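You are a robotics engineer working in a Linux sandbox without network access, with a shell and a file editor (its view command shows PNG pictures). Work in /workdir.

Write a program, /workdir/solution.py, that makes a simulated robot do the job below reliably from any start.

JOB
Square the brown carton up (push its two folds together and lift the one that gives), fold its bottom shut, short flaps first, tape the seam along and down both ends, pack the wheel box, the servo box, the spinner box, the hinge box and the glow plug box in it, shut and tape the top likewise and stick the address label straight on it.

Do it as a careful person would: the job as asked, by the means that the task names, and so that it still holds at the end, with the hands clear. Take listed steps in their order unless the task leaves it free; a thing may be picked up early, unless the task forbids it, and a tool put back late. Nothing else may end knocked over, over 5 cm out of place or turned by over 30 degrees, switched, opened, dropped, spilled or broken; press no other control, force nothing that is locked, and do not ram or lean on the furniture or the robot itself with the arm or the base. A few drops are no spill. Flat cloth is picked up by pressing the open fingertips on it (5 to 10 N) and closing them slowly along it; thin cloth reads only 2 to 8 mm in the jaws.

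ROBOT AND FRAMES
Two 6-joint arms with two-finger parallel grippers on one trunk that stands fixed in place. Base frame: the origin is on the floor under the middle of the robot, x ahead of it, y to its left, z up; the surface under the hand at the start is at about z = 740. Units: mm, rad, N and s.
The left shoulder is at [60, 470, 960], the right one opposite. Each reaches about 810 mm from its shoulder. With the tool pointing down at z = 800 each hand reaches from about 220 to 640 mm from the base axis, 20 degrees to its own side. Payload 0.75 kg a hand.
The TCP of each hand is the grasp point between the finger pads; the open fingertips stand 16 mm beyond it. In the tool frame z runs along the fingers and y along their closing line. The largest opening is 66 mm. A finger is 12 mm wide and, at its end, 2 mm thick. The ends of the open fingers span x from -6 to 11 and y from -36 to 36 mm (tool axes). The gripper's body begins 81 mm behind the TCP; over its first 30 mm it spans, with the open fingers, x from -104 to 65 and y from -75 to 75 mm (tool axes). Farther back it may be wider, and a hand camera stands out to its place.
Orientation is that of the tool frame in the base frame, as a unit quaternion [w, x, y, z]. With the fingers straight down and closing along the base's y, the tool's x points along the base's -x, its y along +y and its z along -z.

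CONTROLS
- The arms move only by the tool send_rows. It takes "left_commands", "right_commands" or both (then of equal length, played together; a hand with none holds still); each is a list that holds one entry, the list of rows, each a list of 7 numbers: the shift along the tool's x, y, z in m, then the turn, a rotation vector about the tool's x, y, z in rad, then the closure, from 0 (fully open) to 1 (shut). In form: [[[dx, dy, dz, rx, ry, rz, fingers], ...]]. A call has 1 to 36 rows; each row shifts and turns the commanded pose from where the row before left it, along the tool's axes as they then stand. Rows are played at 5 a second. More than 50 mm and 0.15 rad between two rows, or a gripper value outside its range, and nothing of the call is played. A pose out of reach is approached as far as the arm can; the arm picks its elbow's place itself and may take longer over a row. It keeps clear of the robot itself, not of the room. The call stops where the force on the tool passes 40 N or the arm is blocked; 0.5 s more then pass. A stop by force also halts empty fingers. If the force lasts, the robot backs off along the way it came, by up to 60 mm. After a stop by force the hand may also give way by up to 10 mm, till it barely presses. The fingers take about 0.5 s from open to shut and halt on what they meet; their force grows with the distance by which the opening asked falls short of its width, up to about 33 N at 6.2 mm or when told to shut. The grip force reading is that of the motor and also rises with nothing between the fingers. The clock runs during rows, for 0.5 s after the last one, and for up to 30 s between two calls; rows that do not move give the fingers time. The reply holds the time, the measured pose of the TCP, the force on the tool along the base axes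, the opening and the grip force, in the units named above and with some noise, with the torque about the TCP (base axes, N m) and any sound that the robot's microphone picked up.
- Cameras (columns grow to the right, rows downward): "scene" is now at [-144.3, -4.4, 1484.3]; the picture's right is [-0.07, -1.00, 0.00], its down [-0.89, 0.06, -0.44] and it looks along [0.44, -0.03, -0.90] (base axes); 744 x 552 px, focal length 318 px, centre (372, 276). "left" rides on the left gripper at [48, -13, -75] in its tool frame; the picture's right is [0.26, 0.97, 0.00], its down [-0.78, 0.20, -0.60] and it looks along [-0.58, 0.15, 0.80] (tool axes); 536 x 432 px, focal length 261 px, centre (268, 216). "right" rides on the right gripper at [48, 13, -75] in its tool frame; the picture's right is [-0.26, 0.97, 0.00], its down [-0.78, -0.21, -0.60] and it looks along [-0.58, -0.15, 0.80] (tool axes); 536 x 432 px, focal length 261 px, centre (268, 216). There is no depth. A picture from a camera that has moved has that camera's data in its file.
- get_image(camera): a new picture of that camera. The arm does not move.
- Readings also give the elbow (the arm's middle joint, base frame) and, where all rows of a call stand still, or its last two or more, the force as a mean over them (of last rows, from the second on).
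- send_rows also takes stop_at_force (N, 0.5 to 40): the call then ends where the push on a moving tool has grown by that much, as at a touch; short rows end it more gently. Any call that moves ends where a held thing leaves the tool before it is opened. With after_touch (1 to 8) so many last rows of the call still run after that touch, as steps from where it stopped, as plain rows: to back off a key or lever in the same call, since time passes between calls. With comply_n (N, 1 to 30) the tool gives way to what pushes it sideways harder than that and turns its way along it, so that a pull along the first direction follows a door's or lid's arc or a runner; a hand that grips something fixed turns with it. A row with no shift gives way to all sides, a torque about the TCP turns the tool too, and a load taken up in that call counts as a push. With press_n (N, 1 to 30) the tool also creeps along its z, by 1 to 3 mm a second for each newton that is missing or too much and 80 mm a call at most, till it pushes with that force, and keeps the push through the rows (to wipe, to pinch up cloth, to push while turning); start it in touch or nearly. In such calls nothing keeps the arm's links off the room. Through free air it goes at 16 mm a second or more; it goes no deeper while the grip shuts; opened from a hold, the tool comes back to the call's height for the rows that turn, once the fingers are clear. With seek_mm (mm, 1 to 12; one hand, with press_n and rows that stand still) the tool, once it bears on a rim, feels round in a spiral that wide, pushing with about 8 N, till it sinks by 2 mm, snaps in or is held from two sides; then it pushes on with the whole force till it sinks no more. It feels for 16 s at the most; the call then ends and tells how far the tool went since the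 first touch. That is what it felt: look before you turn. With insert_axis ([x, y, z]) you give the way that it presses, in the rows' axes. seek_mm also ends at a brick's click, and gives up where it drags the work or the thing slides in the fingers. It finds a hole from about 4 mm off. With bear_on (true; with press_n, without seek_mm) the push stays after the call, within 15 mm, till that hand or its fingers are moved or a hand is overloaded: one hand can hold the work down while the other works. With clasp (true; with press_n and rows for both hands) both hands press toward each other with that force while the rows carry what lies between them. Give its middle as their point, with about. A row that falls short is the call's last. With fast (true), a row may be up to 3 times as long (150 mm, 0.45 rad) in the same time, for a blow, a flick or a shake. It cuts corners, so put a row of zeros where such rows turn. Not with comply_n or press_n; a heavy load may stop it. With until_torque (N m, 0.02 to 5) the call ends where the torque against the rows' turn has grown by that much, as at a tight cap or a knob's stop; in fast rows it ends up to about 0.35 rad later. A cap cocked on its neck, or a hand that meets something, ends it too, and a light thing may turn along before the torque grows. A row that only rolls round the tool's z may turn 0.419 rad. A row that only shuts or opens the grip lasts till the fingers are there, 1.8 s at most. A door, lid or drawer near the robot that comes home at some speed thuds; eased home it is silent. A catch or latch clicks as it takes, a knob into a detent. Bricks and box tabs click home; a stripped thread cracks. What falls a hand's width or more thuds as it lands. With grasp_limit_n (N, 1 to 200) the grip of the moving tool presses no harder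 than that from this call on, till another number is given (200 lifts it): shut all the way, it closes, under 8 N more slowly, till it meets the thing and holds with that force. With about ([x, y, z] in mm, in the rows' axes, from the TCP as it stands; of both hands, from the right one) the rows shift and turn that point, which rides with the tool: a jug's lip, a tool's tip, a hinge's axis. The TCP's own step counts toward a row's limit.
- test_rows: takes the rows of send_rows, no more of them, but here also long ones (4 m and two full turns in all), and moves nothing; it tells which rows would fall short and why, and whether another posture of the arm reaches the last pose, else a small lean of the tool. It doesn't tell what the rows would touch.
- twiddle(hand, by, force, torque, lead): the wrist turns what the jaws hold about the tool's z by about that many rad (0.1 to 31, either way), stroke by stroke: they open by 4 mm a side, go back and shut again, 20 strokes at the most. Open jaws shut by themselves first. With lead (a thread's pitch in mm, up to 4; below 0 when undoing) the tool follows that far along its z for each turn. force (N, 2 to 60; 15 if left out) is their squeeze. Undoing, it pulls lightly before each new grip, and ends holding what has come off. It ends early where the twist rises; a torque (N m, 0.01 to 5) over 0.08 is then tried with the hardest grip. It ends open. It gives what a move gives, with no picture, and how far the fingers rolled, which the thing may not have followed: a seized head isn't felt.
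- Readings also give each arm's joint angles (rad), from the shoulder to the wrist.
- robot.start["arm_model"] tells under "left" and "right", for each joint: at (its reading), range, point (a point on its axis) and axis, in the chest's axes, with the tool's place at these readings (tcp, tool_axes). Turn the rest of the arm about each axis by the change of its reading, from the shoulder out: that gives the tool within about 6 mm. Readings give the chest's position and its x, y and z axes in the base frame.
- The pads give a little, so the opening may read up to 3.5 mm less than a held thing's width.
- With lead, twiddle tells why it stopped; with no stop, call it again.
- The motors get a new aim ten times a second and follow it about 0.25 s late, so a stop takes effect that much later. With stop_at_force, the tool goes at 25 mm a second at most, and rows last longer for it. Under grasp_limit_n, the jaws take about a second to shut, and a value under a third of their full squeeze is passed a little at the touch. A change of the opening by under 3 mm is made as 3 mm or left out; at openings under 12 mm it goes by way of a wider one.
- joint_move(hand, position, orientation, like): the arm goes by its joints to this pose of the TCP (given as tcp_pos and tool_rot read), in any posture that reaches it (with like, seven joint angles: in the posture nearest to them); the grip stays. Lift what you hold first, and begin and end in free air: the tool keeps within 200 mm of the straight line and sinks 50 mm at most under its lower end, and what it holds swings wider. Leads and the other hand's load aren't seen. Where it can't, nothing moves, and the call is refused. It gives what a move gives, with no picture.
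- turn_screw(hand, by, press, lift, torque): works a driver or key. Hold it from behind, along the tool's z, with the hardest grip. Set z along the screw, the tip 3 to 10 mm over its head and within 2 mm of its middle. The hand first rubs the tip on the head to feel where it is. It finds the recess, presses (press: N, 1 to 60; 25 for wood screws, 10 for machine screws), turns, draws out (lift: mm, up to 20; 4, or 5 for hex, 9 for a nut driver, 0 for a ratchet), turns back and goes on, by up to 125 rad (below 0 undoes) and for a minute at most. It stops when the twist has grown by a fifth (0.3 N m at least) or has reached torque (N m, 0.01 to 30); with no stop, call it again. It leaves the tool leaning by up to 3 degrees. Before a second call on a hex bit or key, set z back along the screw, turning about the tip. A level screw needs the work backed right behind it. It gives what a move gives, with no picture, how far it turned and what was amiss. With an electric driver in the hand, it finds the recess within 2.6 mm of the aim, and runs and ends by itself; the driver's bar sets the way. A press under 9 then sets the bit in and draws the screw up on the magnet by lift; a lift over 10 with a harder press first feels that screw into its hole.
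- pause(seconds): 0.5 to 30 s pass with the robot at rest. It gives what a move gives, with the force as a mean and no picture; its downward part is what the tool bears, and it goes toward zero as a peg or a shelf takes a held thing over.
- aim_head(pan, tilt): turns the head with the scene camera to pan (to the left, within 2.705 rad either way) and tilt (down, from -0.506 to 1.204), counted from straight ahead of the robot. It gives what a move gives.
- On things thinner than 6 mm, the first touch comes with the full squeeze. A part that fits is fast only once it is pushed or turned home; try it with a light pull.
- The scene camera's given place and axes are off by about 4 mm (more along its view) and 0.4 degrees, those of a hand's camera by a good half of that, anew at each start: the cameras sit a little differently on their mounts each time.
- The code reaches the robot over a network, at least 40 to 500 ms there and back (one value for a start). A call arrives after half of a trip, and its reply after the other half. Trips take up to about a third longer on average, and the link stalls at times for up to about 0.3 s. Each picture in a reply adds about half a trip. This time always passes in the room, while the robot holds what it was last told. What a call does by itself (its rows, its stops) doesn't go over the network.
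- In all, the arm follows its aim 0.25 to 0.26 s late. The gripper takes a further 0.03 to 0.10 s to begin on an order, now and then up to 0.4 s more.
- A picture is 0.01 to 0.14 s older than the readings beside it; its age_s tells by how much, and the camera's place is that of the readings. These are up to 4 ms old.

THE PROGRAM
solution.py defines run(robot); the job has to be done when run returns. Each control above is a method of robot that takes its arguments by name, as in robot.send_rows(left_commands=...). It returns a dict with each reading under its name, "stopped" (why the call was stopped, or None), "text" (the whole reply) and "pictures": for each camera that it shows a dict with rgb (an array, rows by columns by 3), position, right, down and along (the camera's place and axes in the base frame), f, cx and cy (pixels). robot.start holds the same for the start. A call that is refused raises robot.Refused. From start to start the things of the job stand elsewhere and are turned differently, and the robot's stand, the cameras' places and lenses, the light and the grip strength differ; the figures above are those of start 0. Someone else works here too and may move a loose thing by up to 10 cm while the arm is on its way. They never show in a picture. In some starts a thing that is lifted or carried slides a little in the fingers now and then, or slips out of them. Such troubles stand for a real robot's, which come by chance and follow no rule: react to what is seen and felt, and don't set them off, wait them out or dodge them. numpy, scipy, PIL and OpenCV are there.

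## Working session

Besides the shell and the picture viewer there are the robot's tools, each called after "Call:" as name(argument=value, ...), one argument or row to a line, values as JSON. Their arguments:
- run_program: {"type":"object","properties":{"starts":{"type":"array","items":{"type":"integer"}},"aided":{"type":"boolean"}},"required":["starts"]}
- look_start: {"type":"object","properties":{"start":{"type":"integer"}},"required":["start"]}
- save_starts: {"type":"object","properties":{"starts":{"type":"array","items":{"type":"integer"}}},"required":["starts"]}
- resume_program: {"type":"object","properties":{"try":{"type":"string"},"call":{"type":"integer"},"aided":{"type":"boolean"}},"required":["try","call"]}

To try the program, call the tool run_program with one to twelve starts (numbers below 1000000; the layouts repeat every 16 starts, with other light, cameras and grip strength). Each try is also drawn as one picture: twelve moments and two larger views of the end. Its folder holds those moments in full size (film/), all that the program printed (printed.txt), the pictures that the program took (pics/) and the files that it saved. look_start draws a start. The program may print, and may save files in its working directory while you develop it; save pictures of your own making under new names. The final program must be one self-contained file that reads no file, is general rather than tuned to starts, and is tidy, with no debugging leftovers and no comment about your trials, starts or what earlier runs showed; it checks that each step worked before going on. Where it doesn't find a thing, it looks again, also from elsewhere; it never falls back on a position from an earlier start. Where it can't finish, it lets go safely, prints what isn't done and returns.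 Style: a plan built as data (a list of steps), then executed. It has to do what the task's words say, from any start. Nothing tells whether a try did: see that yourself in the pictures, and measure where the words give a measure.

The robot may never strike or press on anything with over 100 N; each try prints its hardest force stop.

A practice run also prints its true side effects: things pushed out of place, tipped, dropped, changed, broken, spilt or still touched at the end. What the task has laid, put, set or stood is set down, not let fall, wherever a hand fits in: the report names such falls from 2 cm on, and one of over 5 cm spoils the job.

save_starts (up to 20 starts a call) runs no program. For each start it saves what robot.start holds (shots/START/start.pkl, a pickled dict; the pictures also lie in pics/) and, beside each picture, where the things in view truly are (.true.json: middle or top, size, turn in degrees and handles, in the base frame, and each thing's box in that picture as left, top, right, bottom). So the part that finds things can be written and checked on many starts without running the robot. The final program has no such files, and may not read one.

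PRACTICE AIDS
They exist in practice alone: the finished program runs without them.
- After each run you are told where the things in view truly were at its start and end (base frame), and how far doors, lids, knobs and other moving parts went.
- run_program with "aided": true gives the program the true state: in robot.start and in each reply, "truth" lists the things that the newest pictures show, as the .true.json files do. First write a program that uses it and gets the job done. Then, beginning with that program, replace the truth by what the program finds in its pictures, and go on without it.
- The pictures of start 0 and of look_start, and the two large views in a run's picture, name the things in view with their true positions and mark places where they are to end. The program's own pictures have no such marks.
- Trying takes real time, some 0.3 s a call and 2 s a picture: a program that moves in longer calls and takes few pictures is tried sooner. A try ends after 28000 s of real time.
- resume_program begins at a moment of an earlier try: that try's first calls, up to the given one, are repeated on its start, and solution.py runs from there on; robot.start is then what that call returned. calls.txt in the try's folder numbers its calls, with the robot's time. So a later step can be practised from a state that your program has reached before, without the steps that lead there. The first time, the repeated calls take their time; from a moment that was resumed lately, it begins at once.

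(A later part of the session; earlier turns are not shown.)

```bash
cd /workdir/tools; python3 lay.py | cut -c1-230
```

```text
0 (365, -185) [('brown carton', [302.0, -146.0], -88.0), ('address label', [481.0, -459.0], -98.0)] ['carton leaflet']
1 (415, -85) [('brown carton', [390.0, -51.0], -84.0), ('address label', [580.0, -358.0], -95.0)] ['carton leaflet']
2 (415, -85) [('brown carton', [420.0, -10.0], -90.0), ('address label', [555.0, -375.0], -90.0)] []
3 (465, -35) [('brown carton', [470.0, 40.0], -90.0), ('address label', [605.0, -325.0], -90.0)] []
4 (465, -135) [('brown carton', [433.0, -78.0], -78.0), ('address label', [528.0, -418.0], -77.0)] []
5 (415, -135) [('brown carton', [363.0, -101.0], -84.0), ('address label', [497.0, -424.0], -90.0)] []
6 (465, -185) [('brown carton', [406.0, -128.0], -71.0), ('address label', [645.0, -468.0], -93.0)] ['carton leaflet']
7 (415, -35) [('brown carton', [420.0, 40.0], -90.0), ('address label', [555.0, -325.0], -90.0)] []
8 (415, -35) [('brown carton', [355.0, 26.0], -74.0), ('address label', [477.0, -310.0], -92.0)] []
9 (415, -35) [('brown carton', [376.0, 44.0], -91.0), ('address label', [553.0, -310.0], -89.0)] []
10 (515, -135) [('brown carton', [516.0, -38.0], -87.0), ('address label', [607.0, -408.0], -101.0)] []
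11 (415, -85) [('brown carton', [420.0, -10.0], -90.0), ('address label', [555.0, -375.0], -90.0)] ['carton leaflet']
12 (515, -85) [('brown carton', [473.0, 3.0], -93.0), ('address label', [671.0, -352.0], -91.0)] []
13 (415, -85) [('address label', [555.0, -375.0], -90.0), ('blue tape gun', [454.0, -518.0], 5.0), ('label feeder', [581.0, -375.0], -90.0), ('brown carton', [np.float64(420.0), np.float64(-10.0)], -90.0)] ['blue tape gun', 'round
14 (515, -35) [('brown carton', [450.0, 114.0], -76.0), ('address label', [654.0, -303.0], -93.0)] []
15 (465, 15) [('brown carton', [470.0, 90.0], -90.0), ('address label', [605.0, -275.0], -90.0)] []
```

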